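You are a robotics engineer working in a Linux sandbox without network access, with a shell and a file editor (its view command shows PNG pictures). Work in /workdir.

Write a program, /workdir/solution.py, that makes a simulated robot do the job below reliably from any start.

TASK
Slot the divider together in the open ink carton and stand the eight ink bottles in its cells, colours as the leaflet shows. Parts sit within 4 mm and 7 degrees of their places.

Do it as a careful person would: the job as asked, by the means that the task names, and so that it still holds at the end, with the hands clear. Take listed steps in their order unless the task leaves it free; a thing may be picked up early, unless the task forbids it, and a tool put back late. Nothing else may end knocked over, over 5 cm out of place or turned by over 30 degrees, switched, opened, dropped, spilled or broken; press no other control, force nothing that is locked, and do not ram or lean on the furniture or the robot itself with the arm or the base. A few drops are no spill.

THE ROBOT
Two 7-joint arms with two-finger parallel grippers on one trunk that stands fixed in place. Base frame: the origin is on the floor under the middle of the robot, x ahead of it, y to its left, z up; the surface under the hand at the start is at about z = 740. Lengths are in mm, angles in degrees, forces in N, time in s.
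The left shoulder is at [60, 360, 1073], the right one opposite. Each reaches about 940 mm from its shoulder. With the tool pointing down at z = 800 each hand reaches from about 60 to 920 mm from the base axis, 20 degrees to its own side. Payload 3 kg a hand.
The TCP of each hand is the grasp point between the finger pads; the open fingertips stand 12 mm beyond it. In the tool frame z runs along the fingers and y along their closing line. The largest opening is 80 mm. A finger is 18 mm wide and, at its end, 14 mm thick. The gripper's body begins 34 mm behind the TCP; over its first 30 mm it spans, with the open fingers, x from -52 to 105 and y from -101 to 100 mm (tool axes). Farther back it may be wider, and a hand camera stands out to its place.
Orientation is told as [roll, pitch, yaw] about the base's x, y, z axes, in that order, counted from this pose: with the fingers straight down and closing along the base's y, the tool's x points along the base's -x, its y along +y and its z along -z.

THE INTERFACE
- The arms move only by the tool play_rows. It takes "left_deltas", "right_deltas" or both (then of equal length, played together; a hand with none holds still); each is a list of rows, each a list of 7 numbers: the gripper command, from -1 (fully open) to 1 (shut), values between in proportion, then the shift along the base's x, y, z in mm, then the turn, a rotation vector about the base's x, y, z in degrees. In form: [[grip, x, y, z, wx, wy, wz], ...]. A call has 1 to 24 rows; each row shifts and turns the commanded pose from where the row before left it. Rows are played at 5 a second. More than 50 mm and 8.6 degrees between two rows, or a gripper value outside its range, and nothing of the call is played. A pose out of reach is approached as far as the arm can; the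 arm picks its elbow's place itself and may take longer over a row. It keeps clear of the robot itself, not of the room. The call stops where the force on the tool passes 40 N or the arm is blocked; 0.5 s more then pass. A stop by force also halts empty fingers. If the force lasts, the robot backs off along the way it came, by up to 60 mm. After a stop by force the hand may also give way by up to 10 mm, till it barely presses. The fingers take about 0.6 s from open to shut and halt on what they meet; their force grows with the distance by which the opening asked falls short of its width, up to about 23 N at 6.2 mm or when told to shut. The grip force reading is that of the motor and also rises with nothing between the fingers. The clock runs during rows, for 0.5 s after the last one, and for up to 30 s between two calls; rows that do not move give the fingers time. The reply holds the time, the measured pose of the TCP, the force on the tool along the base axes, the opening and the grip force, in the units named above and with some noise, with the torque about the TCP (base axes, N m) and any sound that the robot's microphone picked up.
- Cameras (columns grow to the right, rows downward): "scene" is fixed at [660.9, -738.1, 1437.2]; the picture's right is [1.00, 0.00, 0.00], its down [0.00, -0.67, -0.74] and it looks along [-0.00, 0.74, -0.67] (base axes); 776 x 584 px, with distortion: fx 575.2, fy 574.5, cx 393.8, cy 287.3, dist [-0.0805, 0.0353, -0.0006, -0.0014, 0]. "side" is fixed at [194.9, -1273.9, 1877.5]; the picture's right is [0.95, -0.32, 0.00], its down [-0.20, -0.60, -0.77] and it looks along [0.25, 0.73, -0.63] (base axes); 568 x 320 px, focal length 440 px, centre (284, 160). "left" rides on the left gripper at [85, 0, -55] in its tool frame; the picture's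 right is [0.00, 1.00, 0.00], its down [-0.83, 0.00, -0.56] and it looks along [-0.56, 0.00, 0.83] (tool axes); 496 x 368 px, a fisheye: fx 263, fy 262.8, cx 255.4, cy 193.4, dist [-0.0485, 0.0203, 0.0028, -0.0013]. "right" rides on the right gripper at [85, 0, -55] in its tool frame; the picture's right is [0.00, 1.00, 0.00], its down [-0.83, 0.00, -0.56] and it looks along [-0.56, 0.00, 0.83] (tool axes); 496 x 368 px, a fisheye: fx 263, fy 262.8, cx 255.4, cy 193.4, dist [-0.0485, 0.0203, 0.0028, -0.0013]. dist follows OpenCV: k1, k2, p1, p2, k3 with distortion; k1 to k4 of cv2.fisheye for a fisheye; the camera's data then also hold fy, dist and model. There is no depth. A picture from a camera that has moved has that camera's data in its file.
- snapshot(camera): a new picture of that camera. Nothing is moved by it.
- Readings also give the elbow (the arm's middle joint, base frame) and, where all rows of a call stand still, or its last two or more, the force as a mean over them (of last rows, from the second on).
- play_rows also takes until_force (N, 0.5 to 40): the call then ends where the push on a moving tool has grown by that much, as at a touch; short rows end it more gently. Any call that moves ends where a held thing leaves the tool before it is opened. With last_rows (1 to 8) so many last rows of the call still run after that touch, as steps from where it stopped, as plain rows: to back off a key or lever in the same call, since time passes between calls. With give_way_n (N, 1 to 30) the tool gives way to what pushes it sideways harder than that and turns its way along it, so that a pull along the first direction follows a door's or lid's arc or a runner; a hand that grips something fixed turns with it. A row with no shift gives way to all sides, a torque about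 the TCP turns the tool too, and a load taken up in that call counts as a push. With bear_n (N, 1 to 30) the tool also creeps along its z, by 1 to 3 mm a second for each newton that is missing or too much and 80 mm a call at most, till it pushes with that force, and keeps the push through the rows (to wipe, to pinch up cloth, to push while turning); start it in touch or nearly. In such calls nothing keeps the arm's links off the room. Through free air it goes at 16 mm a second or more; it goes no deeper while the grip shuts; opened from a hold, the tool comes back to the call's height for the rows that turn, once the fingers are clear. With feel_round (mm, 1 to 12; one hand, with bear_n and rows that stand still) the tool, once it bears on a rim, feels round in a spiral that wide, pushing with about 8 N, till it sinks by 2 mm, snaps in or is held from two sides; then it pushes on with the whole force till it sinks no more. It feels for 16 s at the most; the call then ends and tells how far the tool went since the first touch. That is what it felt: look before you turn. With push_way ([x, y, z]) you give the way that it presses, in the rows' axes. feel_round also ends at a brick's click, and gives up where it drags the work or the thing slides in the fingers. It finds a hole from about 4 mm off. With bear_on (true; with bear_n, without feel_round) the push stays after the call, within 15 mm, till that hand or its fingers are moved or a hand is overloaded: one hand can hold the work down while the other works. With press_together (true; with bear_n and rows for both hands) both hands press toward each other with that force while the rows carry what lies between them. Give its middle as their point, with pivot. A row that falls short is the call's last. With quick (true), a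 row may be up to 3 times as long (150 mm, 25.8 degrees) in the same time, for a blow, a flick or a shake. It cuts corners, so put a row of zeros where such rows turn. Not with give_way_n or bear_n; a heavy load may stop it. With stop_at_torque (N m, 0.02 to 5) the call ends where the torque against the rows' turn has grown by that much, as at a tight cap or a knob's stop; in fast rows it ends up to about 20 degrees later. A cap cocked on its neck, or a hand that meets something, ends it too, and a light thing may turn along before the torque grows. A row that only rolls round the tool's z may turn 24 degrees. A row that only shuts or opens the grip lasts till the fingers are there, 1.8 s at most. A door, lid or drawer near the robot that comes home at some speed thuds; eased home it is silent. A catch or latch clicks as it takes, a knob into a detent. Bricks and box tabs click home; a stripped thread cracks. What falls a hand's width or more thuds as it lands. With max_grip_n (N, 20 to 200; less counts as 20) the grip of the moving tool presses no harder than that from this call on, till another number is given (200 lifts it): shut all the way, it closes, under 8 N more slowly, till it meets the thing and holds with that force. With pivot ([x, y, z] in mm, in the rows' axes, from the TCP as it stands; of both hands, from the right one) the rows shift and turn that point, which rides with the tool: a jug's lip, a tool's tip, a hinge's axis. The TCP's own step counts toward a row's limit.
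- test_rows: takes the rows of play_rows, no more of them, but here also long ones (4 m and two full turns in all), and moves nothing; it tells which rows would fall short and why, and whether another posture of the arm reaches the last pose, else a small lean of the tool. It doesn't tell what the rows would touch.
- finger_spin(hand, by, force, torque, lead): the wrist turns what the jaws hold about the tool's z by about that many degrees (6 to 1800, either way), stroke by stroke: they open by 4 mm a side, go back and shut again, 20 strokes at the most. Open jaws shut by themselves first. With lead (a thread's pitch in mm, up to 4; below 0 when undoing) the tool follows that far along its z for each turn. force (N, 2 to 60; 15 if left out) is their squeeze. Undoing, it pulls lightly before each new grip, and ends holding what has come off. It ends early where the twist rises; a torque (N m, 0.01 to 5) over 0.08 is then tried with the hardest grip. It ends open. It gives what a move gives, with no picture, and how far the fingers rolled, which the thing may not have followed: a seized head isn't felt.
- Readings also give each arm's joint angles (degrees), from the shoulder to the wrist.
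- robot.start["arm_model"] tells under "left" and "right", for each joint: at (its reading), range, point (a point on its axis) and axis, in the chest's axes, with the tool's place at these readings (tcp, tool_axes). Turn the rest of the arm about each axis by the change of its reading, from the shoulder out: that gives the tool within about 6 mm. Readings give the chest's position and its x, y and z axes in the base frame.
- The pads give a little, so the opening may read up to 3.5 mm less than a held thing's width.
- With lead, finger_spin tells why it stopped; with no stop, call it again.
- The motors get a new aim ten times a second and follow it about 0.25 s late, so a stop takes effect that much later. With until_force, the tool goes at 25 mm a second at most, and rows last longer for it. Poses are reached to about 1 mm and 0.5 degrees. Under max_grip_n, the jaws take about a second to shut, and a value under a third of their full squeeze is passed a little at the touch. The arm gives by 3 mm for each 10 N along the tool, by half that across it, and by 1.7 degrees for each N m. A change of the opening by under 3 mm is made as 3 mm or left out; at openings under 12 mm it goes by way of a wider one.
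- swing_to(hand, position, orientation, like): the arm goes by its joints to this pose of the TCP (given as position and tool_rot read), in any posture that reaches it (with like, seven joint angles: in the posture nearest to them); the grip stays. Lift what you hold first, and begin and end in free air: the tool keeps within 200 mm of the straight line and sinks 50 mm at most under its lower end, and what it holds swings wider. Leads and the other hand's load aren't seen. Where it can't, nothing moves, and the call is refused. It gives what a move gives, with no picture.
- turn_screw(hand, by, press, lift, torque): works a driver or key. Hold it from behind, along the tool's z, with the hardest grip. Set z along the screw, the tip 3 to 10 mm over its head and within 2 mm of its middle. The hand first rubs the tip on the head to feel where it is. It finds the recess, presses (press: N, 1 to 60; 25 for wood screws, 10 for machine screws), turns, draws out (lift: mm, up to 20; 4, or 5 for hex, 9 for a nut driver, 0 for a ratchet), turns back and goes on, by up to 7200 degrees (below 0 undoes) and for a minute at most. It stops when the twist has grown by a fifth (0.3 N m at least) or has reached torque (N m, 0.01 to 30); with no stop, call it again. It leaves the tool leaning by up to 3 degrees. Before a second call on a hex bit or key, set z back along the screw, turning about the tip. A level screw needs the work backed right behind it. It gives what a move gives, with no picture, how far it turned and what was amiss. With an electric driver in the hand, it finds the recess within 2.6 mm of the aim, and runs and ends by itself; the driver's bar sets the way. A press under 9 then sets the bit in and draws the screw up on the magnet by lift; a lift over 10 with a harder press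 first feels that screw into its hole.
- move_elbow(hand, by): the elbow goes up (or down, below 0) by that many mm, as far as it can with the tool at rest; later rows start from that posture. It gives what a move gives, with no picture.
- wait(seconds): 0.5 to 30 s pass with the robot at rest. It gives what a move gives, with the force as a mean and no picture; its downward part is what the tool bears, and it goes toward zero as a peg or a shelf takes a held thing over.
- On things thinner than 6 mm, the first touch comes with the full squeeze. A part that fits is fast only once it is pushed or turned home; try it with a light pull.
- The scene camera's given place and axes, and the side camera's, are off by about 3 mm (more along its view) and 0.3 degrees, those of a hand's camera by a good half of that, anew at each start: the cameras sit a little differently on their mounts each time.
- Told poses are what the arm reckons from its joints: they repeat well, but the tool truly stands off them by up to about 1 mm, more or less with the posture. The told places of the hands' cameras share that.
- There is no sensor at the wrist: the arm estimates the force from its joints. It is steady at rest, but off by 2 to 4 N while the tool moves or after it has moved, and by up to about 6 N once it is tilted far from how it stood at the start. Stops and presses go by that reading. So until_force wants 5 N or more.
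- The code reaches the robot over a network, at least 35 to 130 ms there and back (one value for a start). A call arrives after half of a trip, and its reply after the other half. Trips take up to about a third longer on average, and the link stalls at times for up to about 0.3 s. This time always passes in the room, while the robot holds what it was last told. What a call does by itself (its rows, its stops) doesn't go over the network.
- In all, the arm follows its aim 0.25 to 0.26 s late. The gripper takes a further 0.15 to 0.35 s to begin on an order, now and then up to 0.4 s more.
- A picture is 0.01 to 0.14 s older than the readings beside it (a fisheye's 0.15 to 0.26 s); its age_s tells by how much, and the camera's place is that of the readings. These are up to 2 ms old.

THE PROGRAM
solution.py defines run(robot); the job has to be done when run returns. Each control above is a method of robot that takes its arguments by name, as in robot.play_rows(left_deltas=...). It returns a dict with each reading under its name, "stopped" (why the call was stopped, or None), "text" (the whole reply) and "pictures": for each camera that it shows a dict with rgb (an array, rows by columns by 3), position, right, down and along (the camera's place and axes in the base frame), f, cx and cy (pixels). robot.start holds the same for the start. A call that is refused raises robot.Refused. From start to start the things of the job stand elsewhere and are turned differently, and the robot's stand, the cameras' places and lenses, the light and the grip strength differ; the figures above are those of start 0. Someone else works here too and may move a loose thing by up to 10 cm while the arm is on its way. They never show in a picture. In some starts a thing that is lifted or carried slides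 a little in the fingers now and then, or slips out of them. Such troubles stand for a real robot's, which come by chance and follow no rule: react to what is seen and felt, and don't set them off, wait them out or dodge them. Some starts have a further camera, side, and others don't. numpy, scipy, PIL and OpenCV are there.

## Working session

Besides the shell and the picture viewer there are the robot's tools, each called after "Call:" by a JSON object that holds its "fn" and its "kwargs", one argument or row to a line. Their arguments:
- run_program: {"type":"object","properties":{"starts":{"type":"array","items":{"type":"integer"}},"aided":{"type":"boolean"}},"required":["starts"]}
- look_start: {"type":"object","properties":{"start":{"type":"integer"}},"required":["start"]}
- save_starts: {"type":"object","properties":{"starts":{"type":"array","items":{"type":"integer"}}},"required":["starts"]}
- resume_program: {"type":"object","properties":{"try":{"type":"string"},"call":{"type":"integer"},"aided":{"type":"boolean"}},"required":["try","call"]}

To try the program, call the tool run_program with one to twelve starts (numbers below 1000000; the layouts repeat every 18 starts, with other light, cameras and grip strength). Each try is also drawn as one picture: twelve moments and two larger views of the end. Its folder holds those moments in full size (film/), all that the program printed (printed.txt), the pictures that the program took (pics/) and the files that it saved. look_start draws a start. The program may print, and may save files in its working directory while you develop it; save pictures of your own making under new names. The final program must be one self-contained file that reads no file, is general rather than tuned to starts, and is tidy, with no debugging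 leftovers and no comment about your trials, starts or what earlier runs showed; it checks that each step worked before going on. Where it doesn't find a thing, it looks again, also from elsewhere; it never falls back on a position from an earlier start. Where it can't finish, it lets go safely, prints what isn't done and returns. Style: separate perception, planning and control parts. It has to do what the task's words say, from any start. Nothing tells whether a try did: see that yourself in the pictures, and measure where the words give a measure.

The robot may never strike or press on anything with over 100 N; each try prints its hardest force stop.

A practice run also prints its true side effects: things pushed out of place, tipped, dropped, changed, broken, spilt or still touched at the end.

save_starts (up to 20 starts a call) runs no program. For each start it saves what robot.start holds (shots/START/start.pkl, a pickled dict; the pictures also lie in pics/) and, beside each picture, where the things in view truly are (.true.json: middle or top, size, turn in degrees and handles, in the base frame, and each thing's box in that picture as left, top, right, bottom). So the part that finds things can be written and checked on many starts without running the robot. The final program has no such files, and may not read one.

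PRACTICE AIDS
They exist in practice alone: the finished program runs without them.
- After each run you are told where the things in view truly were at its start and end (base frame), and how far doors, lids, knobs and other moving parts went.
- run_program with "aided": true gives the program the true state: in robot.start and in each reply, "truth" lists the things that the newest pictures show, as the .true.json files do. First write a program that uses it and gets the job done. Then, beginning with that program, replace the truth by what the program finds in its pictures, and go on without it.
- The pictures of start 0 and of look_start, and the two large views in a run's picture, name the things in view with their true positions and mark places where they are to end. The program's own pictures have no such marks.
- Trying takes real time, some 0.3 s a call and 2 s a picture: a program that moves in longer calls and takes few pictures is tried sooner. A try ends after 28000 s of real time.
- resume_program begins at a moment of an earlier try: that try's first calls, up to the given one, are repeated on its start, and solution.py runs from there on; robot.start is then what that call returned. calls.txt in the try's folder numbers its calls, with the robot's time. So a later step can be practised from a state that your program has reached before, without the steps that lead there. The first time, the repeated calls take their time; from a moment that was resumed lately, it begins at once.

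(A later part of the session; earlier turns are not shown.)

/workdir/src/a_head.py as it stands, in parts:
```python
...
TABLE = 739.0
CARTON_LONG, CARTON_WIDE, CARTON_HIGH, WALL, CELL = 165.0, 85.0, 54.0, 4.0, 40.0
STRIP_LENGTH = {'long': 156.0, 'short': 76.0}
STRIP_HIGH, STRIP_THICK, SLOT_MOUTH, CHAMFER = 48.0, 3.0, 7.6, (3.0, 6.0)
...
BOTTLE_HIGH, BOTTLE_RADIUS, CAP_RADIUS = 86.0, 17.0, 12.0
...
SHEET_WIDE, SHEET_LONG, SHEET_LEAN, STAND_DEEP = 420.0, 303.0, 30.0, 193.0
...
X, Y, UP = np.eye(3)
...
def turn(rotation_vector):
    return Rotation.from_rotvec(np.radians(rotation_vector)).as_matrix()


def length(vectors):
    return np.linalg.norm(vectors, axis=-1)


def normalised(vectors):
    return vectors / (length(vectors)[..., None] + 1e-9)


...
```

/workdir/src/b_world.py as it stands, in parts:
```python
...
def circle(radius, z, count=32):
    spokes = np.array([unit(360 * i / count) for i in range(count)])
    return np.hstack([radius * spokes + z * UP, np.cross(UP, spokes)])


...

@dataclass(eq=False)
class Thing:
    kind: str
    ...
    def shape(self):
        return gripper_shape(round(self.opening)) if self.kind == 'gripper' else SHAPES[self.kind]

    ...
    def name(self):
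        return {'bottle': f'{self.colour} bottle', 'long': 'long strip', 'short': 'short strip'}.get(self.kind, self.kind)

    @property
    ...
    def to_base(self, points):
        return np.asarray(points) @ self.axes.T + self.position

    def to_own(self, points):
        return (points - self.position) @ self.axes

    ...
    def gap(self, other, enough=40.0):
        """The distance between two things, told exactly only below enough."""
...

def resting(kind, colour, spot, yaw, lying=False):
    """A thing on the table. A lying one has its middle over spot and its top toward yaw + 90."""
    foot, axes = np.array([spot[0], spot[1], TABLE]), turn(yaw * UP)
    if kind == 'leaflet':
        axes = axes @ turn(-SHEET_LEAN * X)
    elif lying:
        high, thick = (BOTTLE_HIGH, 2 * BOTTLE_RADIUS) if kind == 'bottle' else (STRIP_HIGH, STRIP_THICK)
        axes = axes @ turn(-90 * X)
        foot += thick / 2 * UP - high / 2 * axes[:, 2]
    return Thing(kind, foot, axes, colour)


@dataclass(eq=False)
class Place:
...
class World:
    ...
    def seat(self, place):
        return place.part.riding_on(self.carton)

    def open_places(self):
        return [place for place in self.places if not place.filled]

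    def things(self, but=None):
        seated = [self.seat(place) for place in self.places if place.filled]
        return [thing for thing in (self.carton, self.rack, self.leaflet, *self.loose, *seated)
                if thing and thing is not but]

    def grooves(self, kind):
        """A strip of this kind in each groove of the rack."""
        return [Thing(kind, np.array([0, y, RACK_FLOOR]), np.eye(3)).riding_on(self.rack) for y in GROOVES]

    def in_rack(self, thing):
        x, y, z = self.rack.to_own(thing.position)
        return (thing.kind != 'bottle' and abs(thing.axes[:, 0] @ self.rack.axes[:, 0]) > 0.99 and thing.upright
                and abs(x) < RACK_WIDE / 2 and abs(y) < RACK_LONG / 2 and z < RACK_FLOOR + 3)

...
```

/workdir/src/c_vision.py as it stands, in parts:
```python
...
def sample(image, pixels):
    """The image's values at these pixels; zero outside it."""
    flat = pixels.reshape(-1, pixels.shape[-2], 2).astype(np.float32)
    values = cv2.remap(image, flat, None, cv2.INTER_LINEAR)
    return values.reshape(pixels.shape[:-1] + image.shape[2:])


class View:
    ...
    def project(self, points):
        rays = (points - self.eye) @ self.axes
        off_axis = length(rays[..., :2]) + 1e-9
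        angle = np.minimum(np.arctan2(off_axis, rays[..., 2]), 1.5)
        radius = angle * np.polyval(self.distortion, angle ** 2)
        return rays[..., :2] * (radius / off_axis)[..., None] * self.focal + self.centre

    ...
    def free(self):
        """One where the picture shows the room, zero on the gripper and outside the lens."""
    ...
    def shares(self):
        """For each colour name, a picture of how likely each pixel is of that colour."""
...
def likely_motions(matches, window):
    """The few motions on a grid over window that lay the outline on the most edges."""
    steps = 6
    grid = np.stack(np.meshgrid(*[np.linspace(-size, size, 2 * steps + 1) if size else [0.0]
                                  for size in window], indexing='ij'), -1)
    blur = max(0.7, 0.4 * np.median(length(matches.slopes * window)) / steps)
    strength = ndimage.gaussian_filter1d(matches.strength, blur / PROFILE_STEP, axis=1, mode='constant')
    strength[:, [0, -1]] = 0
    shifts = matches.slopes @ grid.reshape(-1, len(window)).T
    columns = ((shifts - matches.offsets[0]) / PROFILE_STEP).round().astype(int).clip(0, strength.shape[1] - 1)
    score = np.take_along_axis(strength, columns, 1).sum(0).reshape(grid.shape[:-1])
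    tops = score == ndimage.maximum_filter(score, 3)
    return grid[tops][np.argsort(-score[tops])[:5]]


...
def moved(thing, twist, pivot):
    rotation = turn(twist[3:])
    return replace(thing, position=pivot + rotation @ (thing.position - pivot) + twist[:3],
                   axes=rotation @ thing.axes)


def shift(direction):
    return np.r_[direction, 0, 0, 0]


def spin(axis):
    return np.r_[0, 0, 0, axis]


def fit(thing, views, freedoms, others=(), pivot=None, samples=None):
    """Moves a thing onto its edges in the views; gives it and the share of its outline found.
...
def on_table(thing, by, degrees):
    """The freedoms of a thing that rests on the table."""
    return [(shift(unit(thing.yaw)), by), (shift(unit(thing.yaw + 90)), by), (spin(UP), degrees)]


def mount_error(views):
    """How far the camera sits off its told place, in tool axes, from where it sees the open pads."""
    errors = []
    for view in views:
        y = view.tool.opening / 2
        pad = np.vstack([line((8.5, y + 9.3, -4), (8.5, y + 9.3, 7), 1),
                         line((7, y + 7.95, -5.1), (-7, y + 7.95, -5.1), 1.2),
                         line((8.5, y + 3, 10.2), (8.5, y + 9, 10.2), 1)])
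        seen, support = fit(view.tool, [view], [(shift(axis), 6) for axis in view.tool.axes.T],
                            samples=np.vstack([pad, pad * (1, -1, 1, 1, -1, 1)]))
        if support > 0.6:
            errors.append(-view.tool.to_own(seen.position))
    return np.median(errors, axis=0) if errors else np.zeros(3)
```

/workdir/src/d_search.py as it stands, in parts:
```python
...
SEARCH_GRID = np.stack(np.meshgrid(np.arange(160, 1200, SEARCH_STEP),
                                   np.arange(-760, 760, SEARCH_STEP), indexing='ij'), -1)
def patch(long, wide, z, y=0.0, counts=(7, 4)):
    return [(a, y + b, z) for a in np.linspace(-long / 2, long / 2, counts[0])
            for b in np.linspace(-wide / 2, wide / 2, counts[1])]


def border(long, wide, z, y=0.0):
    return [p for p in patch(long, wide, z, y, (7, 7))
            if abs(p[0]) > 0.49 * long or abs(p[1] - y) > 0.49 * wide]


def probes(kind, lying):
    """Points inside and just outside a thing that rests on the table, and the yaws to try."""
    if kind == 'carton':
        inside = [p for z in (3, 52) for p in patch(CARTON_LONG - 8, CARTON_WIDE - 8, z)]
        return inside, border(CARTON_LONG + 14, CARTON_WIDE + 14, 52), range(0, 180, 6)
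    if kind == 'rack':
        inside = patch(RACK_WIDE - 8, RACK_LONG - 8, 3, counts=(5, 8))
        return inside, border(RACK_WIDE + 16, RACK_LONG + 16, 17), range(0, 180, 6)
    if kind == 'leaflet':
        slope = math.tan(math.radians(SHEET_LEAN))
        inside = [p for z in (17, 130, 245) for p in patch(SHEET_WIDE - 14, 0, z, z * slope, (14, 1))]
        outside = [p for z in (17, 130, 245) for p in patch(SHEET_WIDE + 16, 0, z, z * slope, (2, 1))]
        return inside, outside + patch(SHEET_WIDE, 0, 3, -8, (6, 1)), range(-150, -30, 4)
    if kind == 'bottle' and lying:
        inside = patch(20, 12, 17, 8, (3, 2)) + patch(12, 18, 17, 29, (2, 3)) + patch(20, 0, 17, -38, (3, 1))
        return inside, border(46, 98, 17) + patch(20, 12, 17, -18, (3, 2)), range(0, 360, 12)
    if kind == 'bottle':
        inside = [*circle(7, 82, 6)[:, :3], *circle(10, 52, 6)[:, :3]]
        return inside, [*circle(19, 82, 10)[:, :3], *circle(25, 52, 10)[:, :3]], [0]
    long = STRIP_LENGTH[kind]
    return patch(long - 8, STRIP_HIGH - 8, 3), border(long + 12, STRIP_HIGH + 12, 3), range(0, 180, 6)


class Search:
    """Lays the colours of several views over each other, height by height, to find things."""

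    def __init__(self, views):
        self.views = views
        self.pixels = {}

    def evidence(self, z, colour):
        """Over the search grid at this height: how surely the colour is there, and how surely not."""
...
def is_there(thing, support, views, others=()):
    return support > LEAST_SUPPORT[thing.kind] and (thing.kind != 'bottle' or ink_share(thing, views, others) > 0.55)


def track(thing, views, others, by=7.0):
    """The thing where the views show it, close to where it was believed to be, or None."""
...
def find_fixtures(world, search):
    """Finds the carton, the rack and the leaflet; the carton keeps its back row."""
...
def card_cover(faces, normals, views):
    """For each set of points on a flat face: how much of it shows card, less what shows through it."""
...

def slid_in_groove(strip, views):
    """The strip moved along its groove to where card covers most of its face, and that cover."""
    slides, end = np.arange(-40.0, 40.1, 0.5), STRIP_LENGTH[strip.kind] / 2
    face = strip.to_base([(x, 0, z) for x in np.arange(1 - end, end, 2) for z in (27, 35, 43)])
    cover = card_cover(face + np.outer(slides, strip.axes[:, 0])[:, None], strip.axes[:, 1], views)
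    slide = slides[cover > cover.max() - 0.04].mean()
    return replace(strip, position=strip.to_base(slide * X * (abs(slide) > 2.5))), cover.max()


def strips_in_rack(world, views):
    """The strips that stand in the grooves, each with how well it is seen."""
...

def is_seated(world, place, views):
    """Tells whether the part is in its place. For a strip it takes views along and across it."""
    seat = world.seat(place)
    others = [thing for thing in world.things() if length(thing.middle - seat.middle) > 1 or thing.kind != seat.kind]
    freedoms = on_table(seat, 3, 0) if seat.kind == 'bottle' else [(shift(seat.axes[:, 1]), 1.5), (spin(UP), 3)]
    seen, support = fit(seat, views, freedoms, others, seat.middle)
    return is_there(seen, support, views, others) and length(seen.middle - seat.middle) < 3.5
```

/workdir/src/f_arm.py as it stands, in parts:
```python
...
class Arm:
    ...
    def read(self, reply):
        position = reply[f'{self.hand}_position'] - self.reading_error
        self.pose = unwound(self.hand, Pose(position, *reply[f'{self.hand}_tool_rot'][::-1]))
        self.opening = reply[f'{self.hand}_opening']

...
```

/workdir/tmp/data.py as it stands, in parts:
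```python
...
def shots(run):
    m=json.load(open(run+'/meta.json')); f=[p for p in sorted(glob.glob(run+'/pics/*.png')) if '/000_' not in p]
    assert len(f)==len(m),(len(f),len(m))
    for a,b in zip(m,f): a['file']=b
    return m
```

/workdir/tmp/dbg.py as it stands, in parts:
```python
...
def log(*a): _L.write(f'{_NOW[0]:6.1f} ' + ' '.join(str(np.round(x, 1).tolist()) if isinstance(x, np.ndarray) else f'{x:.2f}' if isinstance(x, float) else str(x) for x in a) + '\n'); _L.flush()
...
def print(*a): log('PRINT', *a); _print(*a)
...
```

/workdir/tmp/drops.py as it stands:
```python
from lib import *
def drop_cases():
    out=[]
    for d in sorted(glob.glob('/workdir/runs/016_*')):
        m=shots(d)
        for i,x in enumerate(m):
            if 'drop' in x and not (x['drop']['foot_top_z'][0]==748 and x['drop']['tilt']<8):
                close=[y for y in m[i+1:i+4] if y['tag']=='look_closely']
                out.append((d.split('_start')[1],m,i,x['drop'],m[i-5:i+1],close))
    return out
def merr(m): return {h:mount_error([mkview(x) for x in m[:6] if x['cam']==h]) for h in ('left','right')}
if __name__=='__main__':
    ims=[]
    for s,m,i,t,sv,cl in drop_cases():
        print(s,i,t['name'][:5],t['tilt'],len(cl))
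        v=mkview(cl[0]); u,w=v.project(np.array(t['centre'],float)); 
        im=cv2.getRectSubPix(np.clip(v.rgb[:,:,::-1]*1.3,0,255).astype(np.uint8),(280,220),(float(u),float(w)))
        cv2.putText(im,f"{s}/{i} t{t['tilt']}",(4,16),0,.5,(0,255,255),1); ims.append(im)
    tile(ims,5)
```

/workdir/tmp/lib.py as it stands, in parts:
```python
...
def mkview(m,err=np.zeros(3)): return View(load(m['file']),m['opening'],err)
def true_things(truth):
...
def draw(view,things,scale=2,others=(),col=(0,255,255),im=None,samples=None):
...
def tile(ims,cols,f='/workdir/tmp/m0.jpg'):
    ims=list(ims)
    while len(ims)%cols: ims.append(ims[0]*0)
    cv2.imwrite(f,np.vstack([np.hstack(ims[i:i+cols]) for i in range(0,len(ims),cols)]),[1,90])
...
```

View /workdir/tmp/m0.jpg

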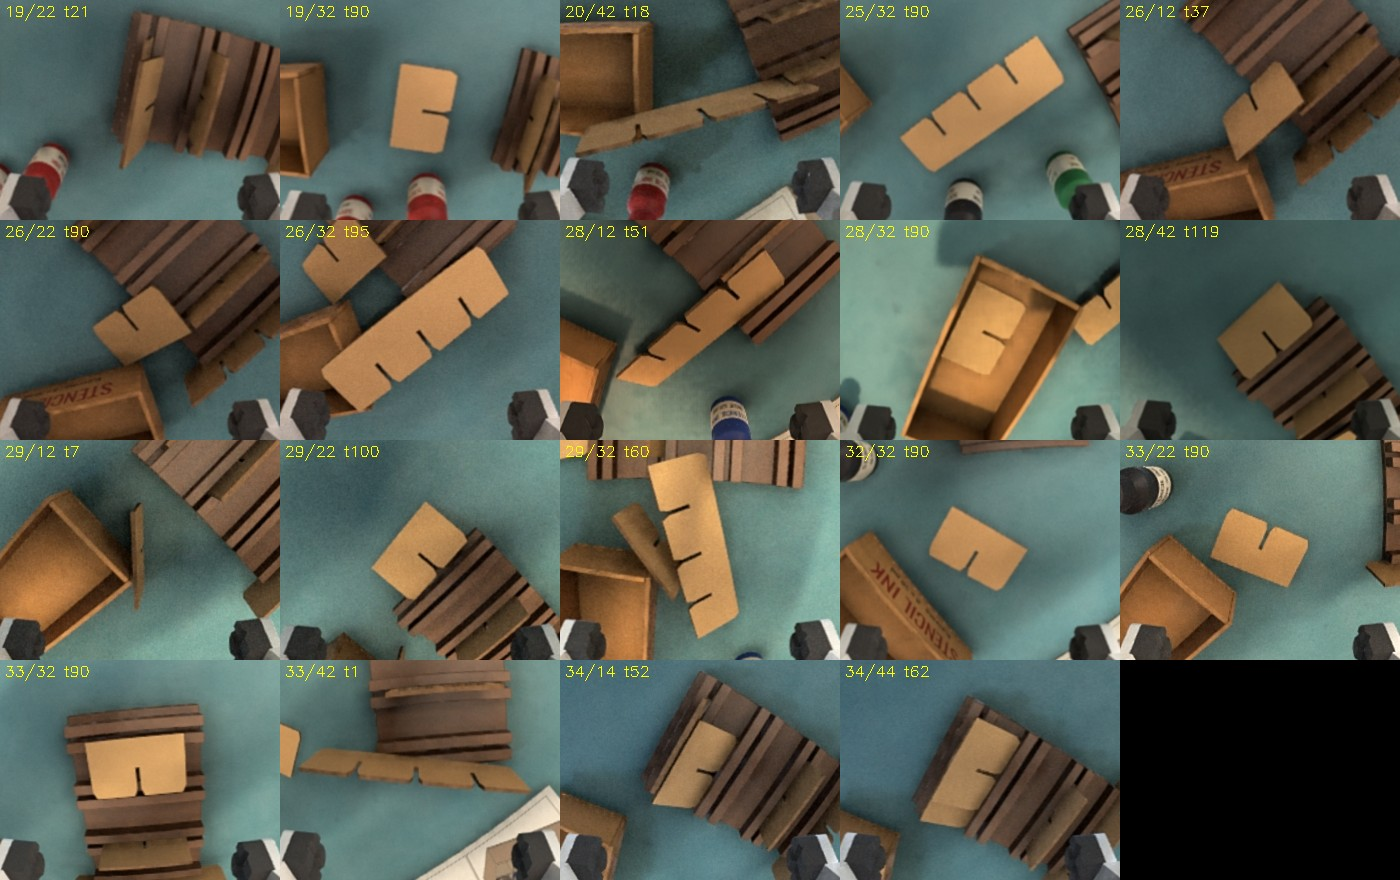

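```bash
cd /workdir && cat > tmp/new1.py <<'E'
def unexplained_card(view, known):
    """A picture: one on card that none of the known things explains, minus one where there is no card."""
    unexplained = view.free.copy()
    for thing in known:
        if thing.kind not in ('rack', 'bottle'):
            hull = cv2.convexHull(view.project(thing.points).round().astype(np.int32))
            cv2.fillConvexPoly(unexplained, hull, 0)
            cv2.polylines(unexplained, [hull], True, 0, 5)
    return view.shares['card'] * (1 + unexplained) - view.free


def card_spots(views, known, count):
    """The spots of the table over which the most unexplained card is seen."""
    pictures, amount = [unexplained_card(view, known) for view in views], 0.0
    for z in (2, 12, 23, 35, 48, 62):
        points = np.dstack([SEARCH_GRID, np.full(SEARCH_GRID.shape[:2], TABLE + z)])
        pixels = [view.project(points) for view in views]
        seen = sum(sample(view.free, at) for view, at in zip(views, pixels))
        amount += (sum(map(sample, pictures, pixels)) / (seen + 1)).clip(0) ** 2
    amount = ndimage.gaussian_filter(amount, 4)
    tops = (amount == ndimage.maximum_filter(amount, 15)) & (amount > 0.01)
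    return SEARCH_GRID[tops][np.argsort(-amount[tops])[:count]]


def fallen_strip(kind, spot, views, known):
    """The pose near spot, however tilted, in which a strip covers the most unexplained card.

    Also gives how much of its face then shows card, from -1 to 1.
    """
    random, end = np.random.default_rng(0), STRIP_LENGTH[kind] / 2
    face = np.array(patch(2 * end - 4, STRIP_HIGH - 4, 0, counts=(round(end / 4), 6)))[:, [0, 2, 1]]
    pictures = [unexplained_card(view, known) for view in views]

    def rated(middles, axes):
        points = middles[:, None] + face @ axes.transpose(0, 2, 1)
        lift = (TABLE + 3 - points[..., 2].min(1, keepdims=True)).clip(0) * UP
        cover = total = 0.0
        for view, picture in zip(views, pictures):
            rays = middles - view.eye
            area = (np.abs((normalised(rays) * axes[:, :, 1]).sum(1)) + 0.06) / length(rays)
            cover += area * sample(picture, view.project(points + lift[:, None])).mean(1)
            total += area
        return middles + lift, axes, cover, cover / total

    found = rated(np.array([*spot, TABLE + 25]) + random.normal(0, 15, (1500, 3)),
                  Rotation.random(1500, random).as_matrix())
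    found = [column[np.argsort(-found[2])[:24]] for column in found]
    for size in np.geomspace(10, 0.7, 30):
        middles, axes = (np.repeat(column, 12, axis=0) for column in found[:2])
        twists = size * random.normal(0, 1, (len(axes), 6)) * random.uniform(0, 1, (len(axes), 1))
        twists[::12] = 0
        tried = rated(middles + twists[:, :3], axes @ turn(twists[:, 3:] * (2.5, 60 / end, 60 / end)))
        best = tried[2].reshape(-1, 12).argmax(1) + np.arange(0, len(axes), 12)
        found = [column[best] for column in tried]
    middle, axes, _, cover = (column[found[2].argmax()] for column in found)
    return Thing(kind, middle - STRIP_HIGH / 2 * axes[:, 2], axes), cover


def any_way(thing, by):
    """The freedoms of a strip that may have moved in any way, to be used about its middle."""
    return ([(shift(axis), by) for axis in thing.axes.T]
            + [(spin(axis), share * by) for axis, share in zip(thing.axes.T, (2.0, 1.0, 1.0))])


def upside_down(strip):
    return moved(strip, spin(180 * strip.axes[:, 0]), strip.middle)


def slot_brightness(strip, views):
    """How bright the views are where the strip's slots should be."""
    slots, heights = ((-CELL, 0, CELL), (30, 36, 42)) if strip.kind == 'long' else ((0,), (6, 12, 18))
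    total = 0.0
    for view in views:
        eye = strip.to_own(view.eye) - STRIP_HIGH / 2 * UP
        points = strip.to_base([(x, math.copysign(1, eye[1]), z) for x in slots for z in heights])
        total += abs(eye[1]) / (eye @ eye) * np.log(sample(view.rgb, view.project(points)) + 5).mean()
    return total
E
sed -i 's/^    steps = 6$/    steps = 6 if np.count_nonzero(window) < 4 else 2/' src/c_vision.py
cat > tmp/ev16.py <<'E'
from drops import *
import time,pickle
exec(open('/workdir/tmp/new1.py').read())
ims=[];res=[]
for s,m,i,t,sv,cl in drop_cases():
    e=merr(m); V=[mkview(x,e[x['cam']]) for x in sv]; C=[mkview(x,e[x['cam']]) for x in cl]
    w=World(); find_fixtures(w,Search(V)); w.loose=[x for x,_ in strips_in_rack(w,V)]
    c=np.array(t['centre'],float)-UP; kind=t['name'].split()[0]; t0=time.time()
    nr=len({tuple(x['centre']) for y in sv for x in y['truth'] if 'divider' in x['name'] and x['foot_top_z'][0]==748 and x['tilt']<8})
    spots=card_spots(V,w.things(),4); d=length(spots-c[:2]); k=d.argmin()
    a,cov=fallen_strip(kind,spots[k],V,w.things()); t1=time.time()
    b,cov2=fallen_strip(kind,a.middle[:2],V+C,w.things()); t2=time.time()
    f,sup=fit(b,C,any_way(b,3),w.things(),b.middle); t3=time.time()
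    sb=[slot_brightness(x,C) for x in (f,upside_down(f))]
    if sb[1]<sb[0]: f=upside_down(f)
    f,sup2=fit(f,C,any_way(f,1.5),w.things(),f.middle)
    tilt=math.degrees(math.acos(f.axes[2,2]))
    print(s,i,kind,'racked',len(w.loose),nr,'rank',k,f'd {d[k]:.0f} | coarse {length(a.middle-c):.0f} cov {cov:.2f} | {length(b.middle-c):.1f} cov {cov2:.2f} | fit',f.middle-c,f'sup {sup:.2f} {sup2:.2f} tilt {tilt:.0f}/{t["tilt"]} slot {abs(sb[0]-sb[1])*1000:.1f} t {t1-t0:.1f} {t2-t1:.1f} {t3-t2:.1f}',flush=True)
    u,v=C[0].project(c); im=draw(C[0],[f],scale=1.5,others=w.things()); ims.append(cv2.getRectSubPix(im,(280,220),(float(u)*1.5,float(v)*1.5)))
    res.append((s,i,w.things(),f))
tile(ims,5); pickle.dump([(s,i,[(x.kind,x.position,x.axes,x.colour) for x in [*T,f]]) for s,i,T,f in res],open('/workdir/tmp/fallen.pkl','wb'))
E
cd tmp && python3 ev16.py
```

```text
19 22 short racked 3 3 rank 1 d 697 | coarse 704 cov 0.64 | 699.0 cov 0.42 | fit [161.62 678.49  45.77] sup 0.00 0.00 tilt 48/21 slot 0.0 t 0.5 0.5 0.0
19 32 short racked 2 2 rank 0 d 7 | coarse 2 cov 0.66 | 2.3 cov 0.82 | fit [-0.29  0.72  1.85] sup 0.83 0.83 tilt 90/90 slot 10.0 t 0.4 0.5 0.2
20 42 long racked 3 3 rank 0 d 1130 | coarse 1180 cov 0.11 | 1161.4 cov 0.09 | fit [  382.35 -1095.36    52.41] sup 0.00 0.00 tilt 107/18 slot 0.0 t 0.6 0.8 0.0
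25 32 long racked 3 3 rank 0 d 21 | coarse 4 cov 0.78 | 2.5 cov 0.85 | fit [-0.02  0.01 -0.07] sup 0.65 0.76 tilt 91/90 slot 10.5 t 0.7 0.8 0.2
26 12 short racked 3 3 rank 3 d 13 | coarse 5 cov 0.33 | 3.9 cov 0.42 | fit [-1.46 -1.    0.32] sup 0.68 0.77 tilt 34/37 slot 12.5 t 0.5 0.5 0.1
26 22 short racked 3 3 rank 0 d 13 | coarse 2 cov 0.44 | 0.4 cov 0.51 | fit [-0.97  0.01  0.02] sup 0.72 0.80 tilt 90/90 slot 15.6 t 0.5 0.5 0.1
26 32 long racked 3 2 rank 1 d 20 | coarse 6 cov 0.36 | 3.6 cov 0.46 | fit [-1.24 -0.65  0.92] sup 0.82 0.82 tilt 95/95 slot 22.7 t 0.7 0.9 0.2
28 12 long racked 3 3 rank 1 d 34 | coarse 2 cov 0.40 | 2.4 cov 0.59 | fit [-0.06  1.49  0.71] sup 0.80 0.80 tilt 51/51 slot 18.8 t 0.8 0.9 0.2
28 32 short racked 3 2 rank 0 d 133 | coarse 126 cov 0.68 | 127.0 cov 0.77 | fit [ 55.62 105.76  10.31] sup 0.65 0.65 tilt 110/90 slot 14.3 t 0.5 0.5 0.2
28 42 short racked 2 1 rank 1 d 4 | coarse 0 cov 0.42 | 1.6 cov 0.74 | fit [0.95 1.   0.86] sup 0.64 0.68 tilt 119/119 slot 19.8 t 0.5 0.5 0.2
29 12 short racked 3 3 rank 2 d 15 | coarse 30 cov 0.01 | 33.1 cov -0.02 | fit [-19.31 -28.88   4.61] sup 0.14 0.13 tilt 28/7 slot 0.0 t 0.5 0.5 0.1
29 22 short racked 2 2 rank 0 d 7 | coarse 4 cov 0.86 | 4.3 cov 0.86 | fit [ 1.46 -1.19  3.36] sup 0.75 0.75 tilt 102/100 slot 19.3 t 0.4 0.5 0.2
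29 32 long racked 1 1 rank 2 d 55 | coarse 7 cov 0.33 | 3.1 cov 0.60 | fit [ 2.07 -1.69  2.  ] sup 0.72 0.72 tilt 60/60 slot 21.1 t 0.7 0.8 0.3
32 32 short racked 3 3 rank 2 d 19 | coarse 5 cov 0.69 | 3.2 cov 0.82 | fit [ 0.33 -2.18  0.89] sup 0.64 0.71 tilt 90/90 slot 7.8 t 0.5 0.5 0.2
33 22 short racked 3 3 rank 0 d 5 | coarse 5 cov 0.56 | 2.3 cov 0.78 | fit [0.03 0.4  2.56] sup 0.60 0.64 tilt 89/90 slot 7.7 t 0.5 0.5 0.1
33 32 short racked 3 2 rank 0 d 10 | coarse 3 cov 0.58 | 5.4 cov 0.76 | fit [-1.95  0.92  1.11] sup 0.80 0.80 tilt 89/90 slot 20.3 t 0.4 0.5 0.1
33 42 long racked 3 1 rank 0 d 122 | coarse 152 cov 0.21 | 148.6 cov 0.13 | fit [-118.77   79.83   28.28] sup 0.14 0.15 tilt 77/1 slot 1.9 t 0.7 0.8 0.1
34 14 short racked 3 3 rank 0 d 12 | coarse 7 cov 0.40 | 4.3 cov 0.53 | fit [-0.79 -0.56  1.4 ] sup 0.67 0.80 tilt 51/52 slot 14.3 t 0.4 0.5 0.1
34 44 short racked 2 2 rank 0 d 37 | coarse 17 cov 0.42 | 2.7 cov 0.61 | fit [-1.51 -0.64  2.98] sup 0.54 0.61 tilt 61/62 slot 10.7 t 0.4 0.5 0.1
```

```bash
cd /workdir/tmp && cat > ev17.py <<'E'
from drops import *
exec(open('/workdir/tmp/new1.py').read())
ims=[]
for s,m,i,t,sv,cl in drop_cases():
    if (s,i) not in (('19',22),('20',42),('29',12),('33',42)): continue
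    e=merr(m); V=[mkview(x,e[x['cam']]) for x in sv]
    w=World(); find_fixtures(w,Search(V)); w.loose=[x for x,_ in strips_in_rack(w,V)]
    c=np.array(t['centre'],float)
    V=sorted(V,key=lambda v:length(v.project(c)-v.centre))[:3]
    for v in V:
        u,q=v.project(c); g=unexplained_card(v,w.things())
        for im in (np.clip(v.rgb[:,:,::-1]*1.3,0,255).astype(np.uint8),np.dstack([(g*127+127).astype(np.uint8)]*3)):
            ims.append(cv2.resize(cv2.getRectSubPix(im,(150,130),(float(u),float(q))),None,fx=1.5,fy=1.5))
tile(ims,6)
E
python3 ev17.py
```

```text
(no output)
```

View /workdir/tmp/m0.jpg

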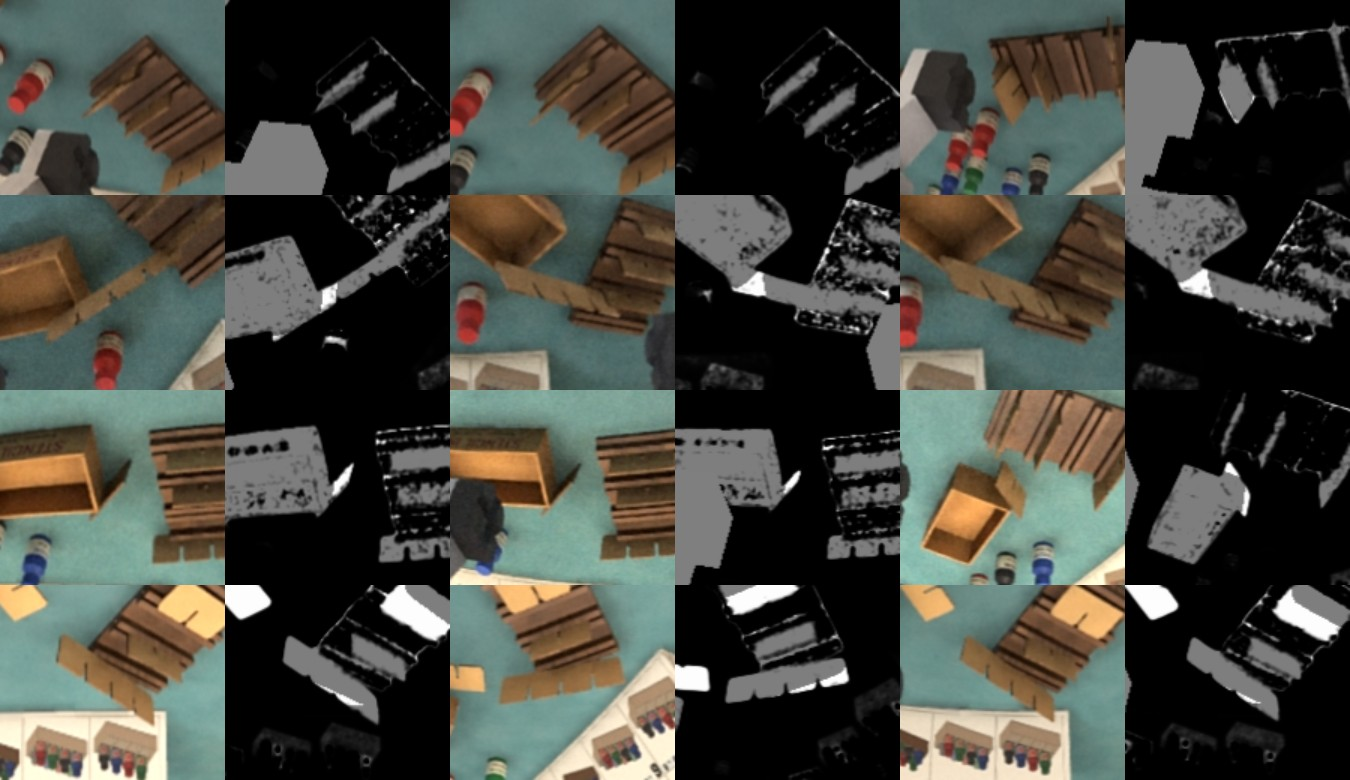

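```bash
cd /workdir/tmp && cat > ev18.py <<'E'
from drops import *
exec(open('/workdir/tmp/new1.py').read())
rows=[]
for d in sorted(glob.glob('/workdir/runs/016_*')):
    m=shots(d); e=merr(m)
    for i,x in enumerate(m):
        if 'drop' not in x: continue
        cl=[y for y in m[i+1:i+4] if y['tag']=='look_closely']
        V=[mkview(y,e[y['cam']]) for y in m[i-5:i+1]]; C=[mkview(y,e[y['cam']]) for y in cl]
        w=World(); find_fixtures(w,Search(V))
        if length((np.array(x['drop']['centre'])-w.rack.position)[:2])>130: continue
        r=track(w.rack,C,[w.carton],3)
        if r: w.rack=r
        T={tuple(t['centre']):t for y in m[i-5:i+4] for t in y['truth'] if 'divider' in t['name']}
        R=[s for s,_ in strips_in_rack(w,V+C)]
        for s in R:
            f,sup=fit(s,C,[(shift(s.axes[:,0]),4),(shift(s.axes[:,1]),1),(spin(s.axes[:,0]),7)],[w.rack,w.carton]+[q for q in R if q is not s])
            t=min(T.values(),key=lambda t:length(f.middle-t['centre'])); ok=t['foot_top_z'][0]==748 and t['tilt']<8 and length(f.middle-t['centre'])<10 and s.kind in t['name']
            er=(f.middle-t['centre'])@w.rack.axes; e0=(s.middle-t['centre'])@w.rack.axes
            rows.append((ok,sup,er[0],e0[0],er[1],s.kind,d[-2:],i))
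        n=sum(t['foot_top_z'][0]==748 and t['tilt']<8 for t in T.values())
        if n!=sum(r[0] for r in rows if r[-2:]==(d[-2:],i)): print('count',d[-2:],i,n,len(R))
for k in ('long','short'):
    a=np.array([r[1:5] for r in rows if r[0] and r[5]==k]); print(k,len(a),'support',np.sort(a[:,0])[:8],np.median(a[:,0]),'err sd',a[:,1:].std(0),'max',np.abs(a[:,1:]).max(0))
print([(r[5:],round(r[1],2)) for r in rows if not r[0]])
E
python3 ev18.py
```

```text
count 20 42 3 3
count 22 32 5 4
count 23 32 5 4
count 26 12 3 3
count 26 22 3 3
count 26 32 2 3
count 28 12 3 3
count 28 22 3 3
count 29 32 1 1
count 29 42 1 1
count 34 14 3 3
count 34 44 2 2
long 33 support [0.45 0.49 0.5  0.5  0.51 0.53 0.55 0.55] 0.6186634187396326 err sd [0.93 0.92 1.04] max [3.03 2.78 3.55]
short 93 support [0.39 0.4  0.42 0.43 0.43 0.43 0.43 0.43] 0.5389015765701755 err sd [1.23 1.34 0.97] max [8.27 8.18 3.01]
[(('long', '20', 42), np.float64(0.22)), (('long', '26', 12), np.float64(0.32)), (('long', '26', 22), np.float64(0.26)), (('long', '26', 32), np.float64(0.18)), (('long', '26', 32), np.float64(0.27)), (('long', '26', 42), np.float64(0.08)), (('long', '28', 12), np.float64(0.32)), (('long', '28', 22), np.float64(0.26)), (('short', '28', 42), np.float64(0.18)), (('long', '29', 32), np.float64(0.23)), (('long', '29', 42), np.float64(0.25)), (('short', '33', 42), np.float64(0.31)), (('short', '33', 42), np.float64(0.28)), (('short', '34', 14), np.float64(0.45)), (('short', '34', 44), np.float64(0.2))]
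```

```bash
cd /workdir/tmp && cat > ev18.py <<'E'
from drops import *
exec(open('/workdir/tmp/new1.py').read())
import pickle
def slid(strip, views):
    slides, end = np.arange(-40.0, 40.1, 0.5), STRIP_LENGTH[strip.kind] / 2
    face = strip.to_base([(x, 0, z) for x in np.arange(1 - end, end, 2) for z in (27, 35, 43)])
    cover = card_cover(face + np.outer(slides, strip.axes[:, 0])[:, None], strip.axes[:, 1], views)
    slide = slides[cover > cover.max() - 0.04].mean()
    return replace(strip, position=strip.to_base(slide * X)), cover.max()
rows=[]
for d in sorted(glob.glob('/workdir/runs/016_*')):
    m=shots(d); e=merr(m)
    for i,x in enumerate(m):
        if 'drop' not in x: continue
        cl=[y for y in m[i+1:i+4] if y['tag']=='look_closely']
        V=[mkview(y,e[y['cam']]) for y in m[i-5:i+1]]; C=[mkview(y,e[y['cam']]) for y in cl]
        w=World(); find_fixtures(w,Search(V))
        if length((np.array(x['drop']['centre'])-w.rack.position)[:2])>130: continue
        r=track(w.rack,C,[w.carton],3)
        if r: w.rack=r
        T=list({tuple(t['centre']):t for y in m[i-5:i+4] for t in y['truth'] if 'divider' in t['name']}.values())
        R=[s for s,_ in strips_in_rack(w,V+C)]
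        for g in w.grooves('long')+w.grooves('short'):
            s,cov=slid(g,V+C)
            if cov<0.0: continue
            f,sup=fit(s,C,[(shift(s.axes[:,0]),4),(shift(s.axes[:,1]),1),(spin(s.axes[:,0]),7)],[w.rack,w.carton]+[q for q in R if q.gap(s)>10])
            t=min(T,key=lambda t:length(g.middle-t['centre'])); ingroove=t['foot_top_z'][0]==748 and t['tilt']<8 and length(g.middle-t['centre'])<15
            er=(f.middle-t['centre'])@w.rack.axes; e0=(s.middle-t['centre'])@w.rack.axes
            rows.append((s.kind,t['name'].split()[0] if ingroove else 'none',round(cov,2),round(sup,2),round(er[0],1),round(e0[0],1),t['tilt'],d[-2:],i))
pickle.dump(rows,open('R18.pkl','wb'))
for k in ('long','short'):
    for tr in ('long','short','none'):
        r=[x for x in rows if x[:2]==(k,tr)]
        if not r: continue
        a=np.array([x[2:6] for x in r]); print('hyp',k,'true',tr,len(a))
        if k==tr: print('  cover',np.sort(a[:,0])[:6],np.median(a[:,0]),'support',np.sort(a[:,1])[:6],np.median(a[:,1]),'sum',np.sort(a[:,0]+a[:,1])[:6],'\n  |err| edge',np.percentile(np.abs(a[:,2]),[50,90,97,100]),'cover',np.percentile(np.abs(a[:,3]),[50,90,97,100]),'mean',np.percentile(np.abs(a[:,2:].mean(1)),[50,90,97,100]))
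        else: print('  ',[(float(x[2]),float(x[3]),x[7],x[8]) for x in sorted(r,key=lambda x:-x[2]-x[3])[:7]])
E
python3 ev18.py
```

```text
hyp long true long 33
  cover [0.54 0.69 0.69 0.71 0.72 0.72] 0.8 support [0.45 0.49 0.5  0.5  0.51 0.53] 0.62 sum [1.2  1.24 1.27 1.28 1.28 1.3 ] 
  |err| edge [0.7  1.48 1.85 3.  ] cover [0.6  1.68 2.23 3.  ] mean [0.7  1.29 2.04 3.  ]
hyp long true short 42
   [(0.74, 0.32, '26', 12), (0.78, 0.26, '28', 22), (0.63, 0.27, '26', 32), (0.63, 0.26, '26', 22), (0.64, 0.25, '29', 42), (0.53, 0.32, '28', 12), (0.56, 0.26, '26', 42)]
hyp long true none 5
   [(0.72, 0.08, '26', 42), (0.51, 0.18, '26', 32), (0.38, 0.16, '28', 42), (0.2, 0.21, '33', 42), (0.28, 0.13, '34', 44)]
hyp short true long 33
   [(0.8, 0.67, '29', 22), (0.9, 0.56, '21', 32), (0.89, 0.53, '26', 12), (0.81, 0.6, '23', 22), (0.87, 0.53, '23', 32), (0.79, 0.6, '34', 44), (0.82, 0.56, '23', 12)]
hyp short true short 102
  cover [0.29 0.31 0.34 0.37 0.4  0.41] 0.75 support [0.27 0.27 0.3  0.3  0.31 0.35] 0.53 sum [0.82 0.84 0.85 0.89 0.9  0.92] 
  |err| edge [ 0.8   2.09 32.84 37.3 ] cover [ 1.    2.5  32.09 37.6 ] mean [ 0.82  2.44 32.86 37.45]
hyp short true none 7
   [(0.97, 0.07, '26', 42), (0.86, 0.18, '28', 42), (0.8, 0.22, '26', 32), (0.75, 0.2, '34', 44), (0.54, 0.31, '33', 42), (0.44, 0.28, '33', 42), (0.06, 0.37, '33', 32)]
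```

```bash
cd /workdir && cp -r src tmp/src_v1 && python3 - <<'E'
def sub(f,a,b,n=1):
    s=open(f).read(); assert s.count(a)>=1,(f,a); open(f,'w').write(s.replace(a,b,n))
def cut(f,a,b,new):
    s=open(f).read(); i=s.index(a); j=s.index(b,i) if b else len(s); open(f,'w').write(s[:i]+new+s[j:])

# ---------------- world
f='src/b_world.py'
sub(f,'''        return {'bottle': f'{self.colour} bottle', 'long': 'long strip', 'short': 'short strip'}.get(self.kind, self.kind)
''','''        return part_name(self.kind, self.colour) if self.kind in ('bottle', *STRIP_LENGTH) else self.kind
''')
sub(f,'''@dataclass(eq=False)
class Thing:''','''def part_name(kind, colour):
    return f'{colour} bottle' if kind == 'bottle' else f'{kind} strip'


@dataclass(eq=False)
class Thing:''')
cut(f,'def resting(','@dataclass(eq=False)\nclass Place','''def resting(kind, colour, spot, yaw, lying=False):
    """A thing on the table. A lying bottle has its middle over spot and its cap toward yaw + 90."""
    foot, axes = np.array([spot[0], spot[1], TABLE]), turn(yaw * UP)
    if kind == 'leaflet':
        axes = axes @ turn(-SHEET_LEAN * X)
    elif lying:
        axes = axes @ turn(-90 * X)
        foot += BOTTLE_RADIUS * UP - BOTTLE_HIGH / 2 * axes[:, 2]
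    return Thing(kind, foot, axes, colour)


''')
sub(f,'''    def things(self, but=None):''','''    def missing(self, held):
        """The kinds and colours of the parts that the open places need and that are nowhere known."""
        return (Counter((place.part.kind, place.part.colour) for place in self.open_places())
                - Counter((thing.kind, thing.colour) for thing in (*self.loose, *held)))

    def add_found(self, found, held):
        """Of these things with their supports, adds the surest ones that are missing and have room."""
        for thing, _ in sorted(found, key=lambda pair: -pair[1]):
            if self.missing(held)[thing.kind, thing.colour] and all(thing.gap(other) > -3 for other in self.things()):
                self.loose.append(thing)

    def things(self, but=None):''')
sub(f,"self.rack.axes[:, 0]) > 0.99 and","self.rack.axes[:, 0]) > 0.999 and")

# ---------------- search
f='src/d_search.py'
cut(f,"    if kind == 'bottle' and lying:","class Search",'''    if lying:
        inside = patch(20, 12, 17, 8, (3, 2)) + patch(12, 18, 17, 29, (2, 3)) + patch(20, 0, 17, -38, (3, 1))
        return inside, border(46, 98, 17) + patch(20, 12, 17, -18, (3, 2)), range(0, 360, 12)
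    inside = [*circle(7, 82, 6)[:, :3], *circle(10, 52, 6)[:, :3]]
    return inside, [*circle(19, 82, 10)[:, :3], *circle(25, 52, 10)[:, :3]], [0]


''')
cut(f,'def slid_in_groove','def is_seated','''def fitted_in_groove(guess, views, others):
    """The strip where it stands along its groove, and its support; none unless its face shows card."""
    along, across, end = guess.axes[:, 0], guess.axes[:, 1], STRIP_LENGTH[guess.kind] / 2
    slides = np.arange(-40.0, 41.0)
    face = guess.to_base([(x, 0, z) for x in np.arange(1 - end, end, 2) for z in (27, 35, 43)])
    cover = card_cover(face + np.outer(slides, along)[:, None], across, views)
    found = [fit(replace(guess, position=guess.to_base(slide * X)), views,
                 [(shift(along), 4), (shift(across), 1), (spin(along), 7)], others)
             for slide in (0, slides[cover > cover.max() - 0.04].mean()) if np.interp(slide, slides, cover) > 0.2]
    seen, support = max(found, key=lambda pair: pair[1], default=(guess, 0.0))
    slide = guess.to_own(seen.position)[0]
    return replace(guess, position=guess.to_base(slide * X)) if abs(slide) > 2 else guess, support


def strips_in_rack(world, views):
    """The strips that stand in the grooves, each with its support."""
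    strips = []
    for guesses in zip(world.grooves('long'), world.grooves('short')):
        found = [fitted_in_groove(guess, views, [world.rack, world.carton]) for guess in guesses]
        strips += [pair for pair in found if pair[1] > 0.36][:1]
    return strips


def bottles_in_open_cells(world, views, colour):
    guesses = [replace(world.seat(place), colour=colour) for place in world.open_places() if place.part.kind == 'bottle']
    found = [fit(guess, views, on_table(guess, 2, 0), world.things()) for guess in guesses]
    return [pair for pair in found if is_there(*pair, views, world.things())]


def unexplained_card(view, known):
    """A picture: one on card that none of the known things explains, minus one where there is no card."""
    unexplained = view.free.copy()
    for thing in known:
        if thing.kind not in ('rack', 'bottle'):
            hull = cv2.convexHull(view.project(thing.points).round().astype(np.int32))
            cv2.fillConvexPoly(unexplained, hull, 0)
            cv2.polylines(unexplained, [hull], True, 0, 5)
    return view.shares['card'] * (1 + unexplained) - view.free


def card_spots(views, known):
    """The spots of the table over which the most unexplained card is seen."""
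    pictures, amount = [unexplained_card(view, known) for view in views], 0.0
    for z in (2, 12, 23, 35, 48, 62):
        points = np.dstack([SEARCH_GRID, np.full(SEARCH_GRID.shape[:2], TABLE + z)])
        pixels = [view.project(points) for view in views]
        seen = sum(sample(view.free, at) for view, at in zip(views, pixels))
        amount += (sum(map(sample, pictures, pixels)) / (seen + 1)).clip(0) ** 2
    amount = ndimage.gaussian_filter(amount, 4)
    tops = (amount == ndimage.maximum_filter(amount, 15)) & (amount > 0.005)
    return SEARCH_GRID[tops][np.argsort(-amount[tops])]


def covering_strip(kind, spot, views, known):
    """The pose near spot, however tilted, in which a strip covers the most unexplained card."""
    random, end = np.random.default_rng(0), STRIP_LENGTH[kind] / 2
    face = np.array(patch(2 * end - 4, STRIP_HIGH - 4, 0, counts=(round(end / 4), 6)))[:, [0, 2, 1]]
    pictures = [unexplained_card(view, known) for view in views]

    def rated(middles, axes):
        points = middles[:, None] + face @ axes.transpose(0, 2, 1)
        lift = (TABLE + 3 - points[..., 2].min(1, keepdims=True)).clip(0) * UP
        cover = 0.0
        for view, picture in zip(views, pictures):
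            rays = middles - view.eye
            area = (np.abs((normalised(rays) * axes[:, :, 1]).sum(1)) + 0.06) / length(rays)
            cover += area * sample(picture, view.project(points + lift[:, None])).mean(1)
        return middles + lift, axes, cover

    found = rated(np.array([*spot, TABLE + 25]) + random.normal(0, 15, (3000, 3)),
                  Rotation.random(3000, random).as_matrix())
    found = [column[np.argsort(-found[2])[:32]] for column in found]
    for size in np.geomspace(10, 0.7, 30):
        middles, axes = (np.repeat(column, 12, axis=0) for column in found[:2])
        twists = size * random.normal(0, 1, (len(axes), 6)) * random.uniform(0, 1, (len(axes), 1))
        twists[::12] = 0
        tried = rated(middles + twists[:, :3], axes @ turn(twists[:, 3:] * (2.5, 60 / end, 60 / end)))
        best = tried[2].reshape(-1, 12).argmax(1) + np.arange(0, len(axes), 12)
        found = [column[best] for column in tried]
    middle, axes, _ = (column[found[2].argmax()] for column in found)
    return Thing(kind, middle - STRIP_HIGH / 2 * axes[:, 2], axes)


def slot_brightness(strip, views):
    """How bright the views are where the strip's slots should be; slots are dark."""
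    slots, heights = ((-CELL, 0, CELL), (30, 36, 42)) if strip.kind == 'long' else ((0,), (6, 12, 18))
    total = 0.0
    for view in views:
        eye = strip.to_own(view.eye) - STRIP_HIGH / 2 * UP
        points = strip.to_base([(x, math.copysign(1, eye[1]), z) for x in slots for z in heights])
        total += abs(eye[1]) / (eye @ eye) * np.log(sample(view.rgb, view.project(points)) + 5).mean()
    return total


def fallen_strip(kind, spot, close_views, views, known):
    """A strip that has come to rest near spot in any pose, with its support, in a list of one or none."""
    strip = covering_strip(kind, spot, close_views + views, known)
    strip, _ = fit(strip, close_views, any_way(strip, 3), known, strip.middle)
    strip = min(strip, moved(strip, spin(180 * strip.axes[:, 0]), strip.middle),
                key=lambda option: slot_brightness(option, close_views))
    strip, support = fit(strip, close_views, any_way(strip, 1.5), known, strip.middle)
    return [(strip, support)] if support > 0.5 else []


''')
sub('src/c_vision.py','def mount_error(','''def any_way(thing, by):
    """The freedoms of a strip that may have moved in any way about its middle."""
    return ([(shift(axis), by) for axis in thing.axes.T]
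            + [(spin(axis), share * by) for axis, share in zip(thing.axes.T, (2, 1, 1))])


def mount_error(''')
E
cat > tmp/ev19.py <<'E'
from drops import *
import time,pickle
rows=[];res=[];ims=[]
for d in sorted(glob.glob('/workdir/runs/016_*')):
    m=shots(d); e=merr(m)
    for i,x in enumerate(m):
        if 'drop' not in x: continue
        t=x['drop']; c=np.array(t['centre'],float)-UP; kind=t['name'].split()[0]
        cl=[y for y in m[i+1:i+4] if y['tag']=='look_closely']
        V=[mkview(y,e[y['cam']]) for y in m[i-5:i+1]]; C=[mkview(y,e[y['cam']]) for y in cl]
        w=World(); find_fixtures(w,Search(V))
        near=length((c-w.rack.position)[:2])<130
        if near: w.rack=track(w.rack,C,[w.carton],3) or w.rack
        T=list({tuple(t['centre']):t for y in m[i-5:i+4] for t in y['truth'] if 'divider' in t['name']}.values())
        R=strips_in_rack(w,C if near else V); w.loose=[s for s,_ in R]
        G=[q for q in T if q['foot_top_z'][0]==748 and q['tilt']<8]
        for q in G:
            k=[(s,p) for s,p in R if length(s.middle-q['centre'])<10 and s.kind in q['name']]
            if k: rows.append((((k[0][0].middle-q['centre'])@w.rack.axes)[0],k[0][1]))
            else: print(d[-2:],i,'MISSED',q['name'][:5],near)
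        for s,p in R:
            if not any(length(s.middle-q['centre'])<10 and s.kind in q['name'] for q in G): print(d[-2:],i,'FALSE',s.kind,round(p,2),near)
        if t['foot_top_z'][0]==748 and t['tilt']<8: continue
        spots=card_spots(V+C*near,w.things()); dd=length(spots-c[:2]); k=dd.argmin()
        f=fallen_strip(kind,spots[k],C,V,w.things())
        print(d[-2:],i,kind,'rank',k,'of',len(spots),f'd {dd[k]:.0f}',*([f[0][0].middle-c,round(f[0][1],2),round(math.degrees(math.acos(f[0][0].axes[2,2]))),t['tilt']] if f else ['NONE']),flush=True)
        if f: res.append((d[-2:],i,[(x.kind,x.position,x.axes,x.colour) for x in [*w.things(),*[b for b in true_things(m[i]['truth']) if b.kind=='bottle'],f[0][0]]]))
a=np.array(rows); print(len(a),np.percentile(np.abs(a[:,0]),[50,90,97,100]),np.sort(a[:,1])[:10])
pickle.dump(res,open('fallen.pkl','wb'))
E
cd tmp && python3 ev19.py
```

```text
Traceback (most recent call last):
  File "/workdir/tmp/ev19.py", line 24, in <module>
    spots=card_spots(V+C*near,w.things()); dd=length(spots-c[:2]); k=dd.argmin()
                       ~^~~~~
TypeError: can't multiply sequence by non-int of type 'numpy.bool'
```

```bash
cd /workdir/tmp && sed -i 's/near=length((c-w.rack.position)\[:2\])<130/near=bool(length((c-w.rack.position)[:2])<130)/' ev19.py && python3 ev19.py
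```

```text
19 22 short rank 1 of 2 d 697 NONE
19 32 short rank 0 of 4 d 7 [-0.29  0.72  1.85] 0.83 90 90
20 42 long rank 0 of 2 d 32 [-0.92 -0.91  1.08] 0.66 17 18
25 32 long rank 0 of 4 d 21 [-0.02  0.01 -0.07] 0.76 91 90
26 12 short rank 0 of 4 d 3 [-0.3  -0.76 -0.08] 0.73 38 37
26 22 short rank 0 of 5 d 2 [-0.95 -0.04  0.16] 0.8 90 90
26 32 long rank 0 of 5 d 17 [-1.24 -0.66  0.95] 0.82 95 95
28 12 long rank 0 of 4 d 10 [-0.    1.57  0.45] 0.76 51 51
28 32 short rank 0 of 3 d 177 [ 53.31 145.43  14.66] 0.54 109 90
28 42 short rank 1 of 4 d 4 [0.95 1.   0.86] 0.68 119 119
29 12 short rank 2 of 3 d 12 [ 1.73 -1.62  1.81] 0.77 7 7
29 22 short rank 0 of 4 d 7 [ 1.45 -1.19  3.38] 0.75 102 100
29 32 MISSED short True
29 32 long rank 2 of 4 d 46 [ 2.08 -1.67  1.96] 0.73 60 60
32 32 short rank 2 of 3 d 19 [ 0.33 -2.18  0.89] 0.71 90 90
33 12 MISSED short True
33 22 short rank 0 of 3 d 5 [0.03 0.4  2.56] 0.64 89 90
33 32 short rank 0 of 5 d 4 [-2.02  0.97  0.89] 0.8 90 90
33 42 MISSED short True
33 42 long rank 3 of 5 d 48 [-6.64 -5.32  1.51] 0.54 180 1
34 14 short rank 0 of 1 d 12 [-0.78 -0.51  1.32] 0.75 51 52
34 44 MISSED short True
34 44 short rank 0 of 1 d 15 NONE
147 [0.72 2.05 2.76 8.26] [0.39 0.4  0.4  0.42 0.43 0.43 0.43 0.43 0.43 0.43]
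```

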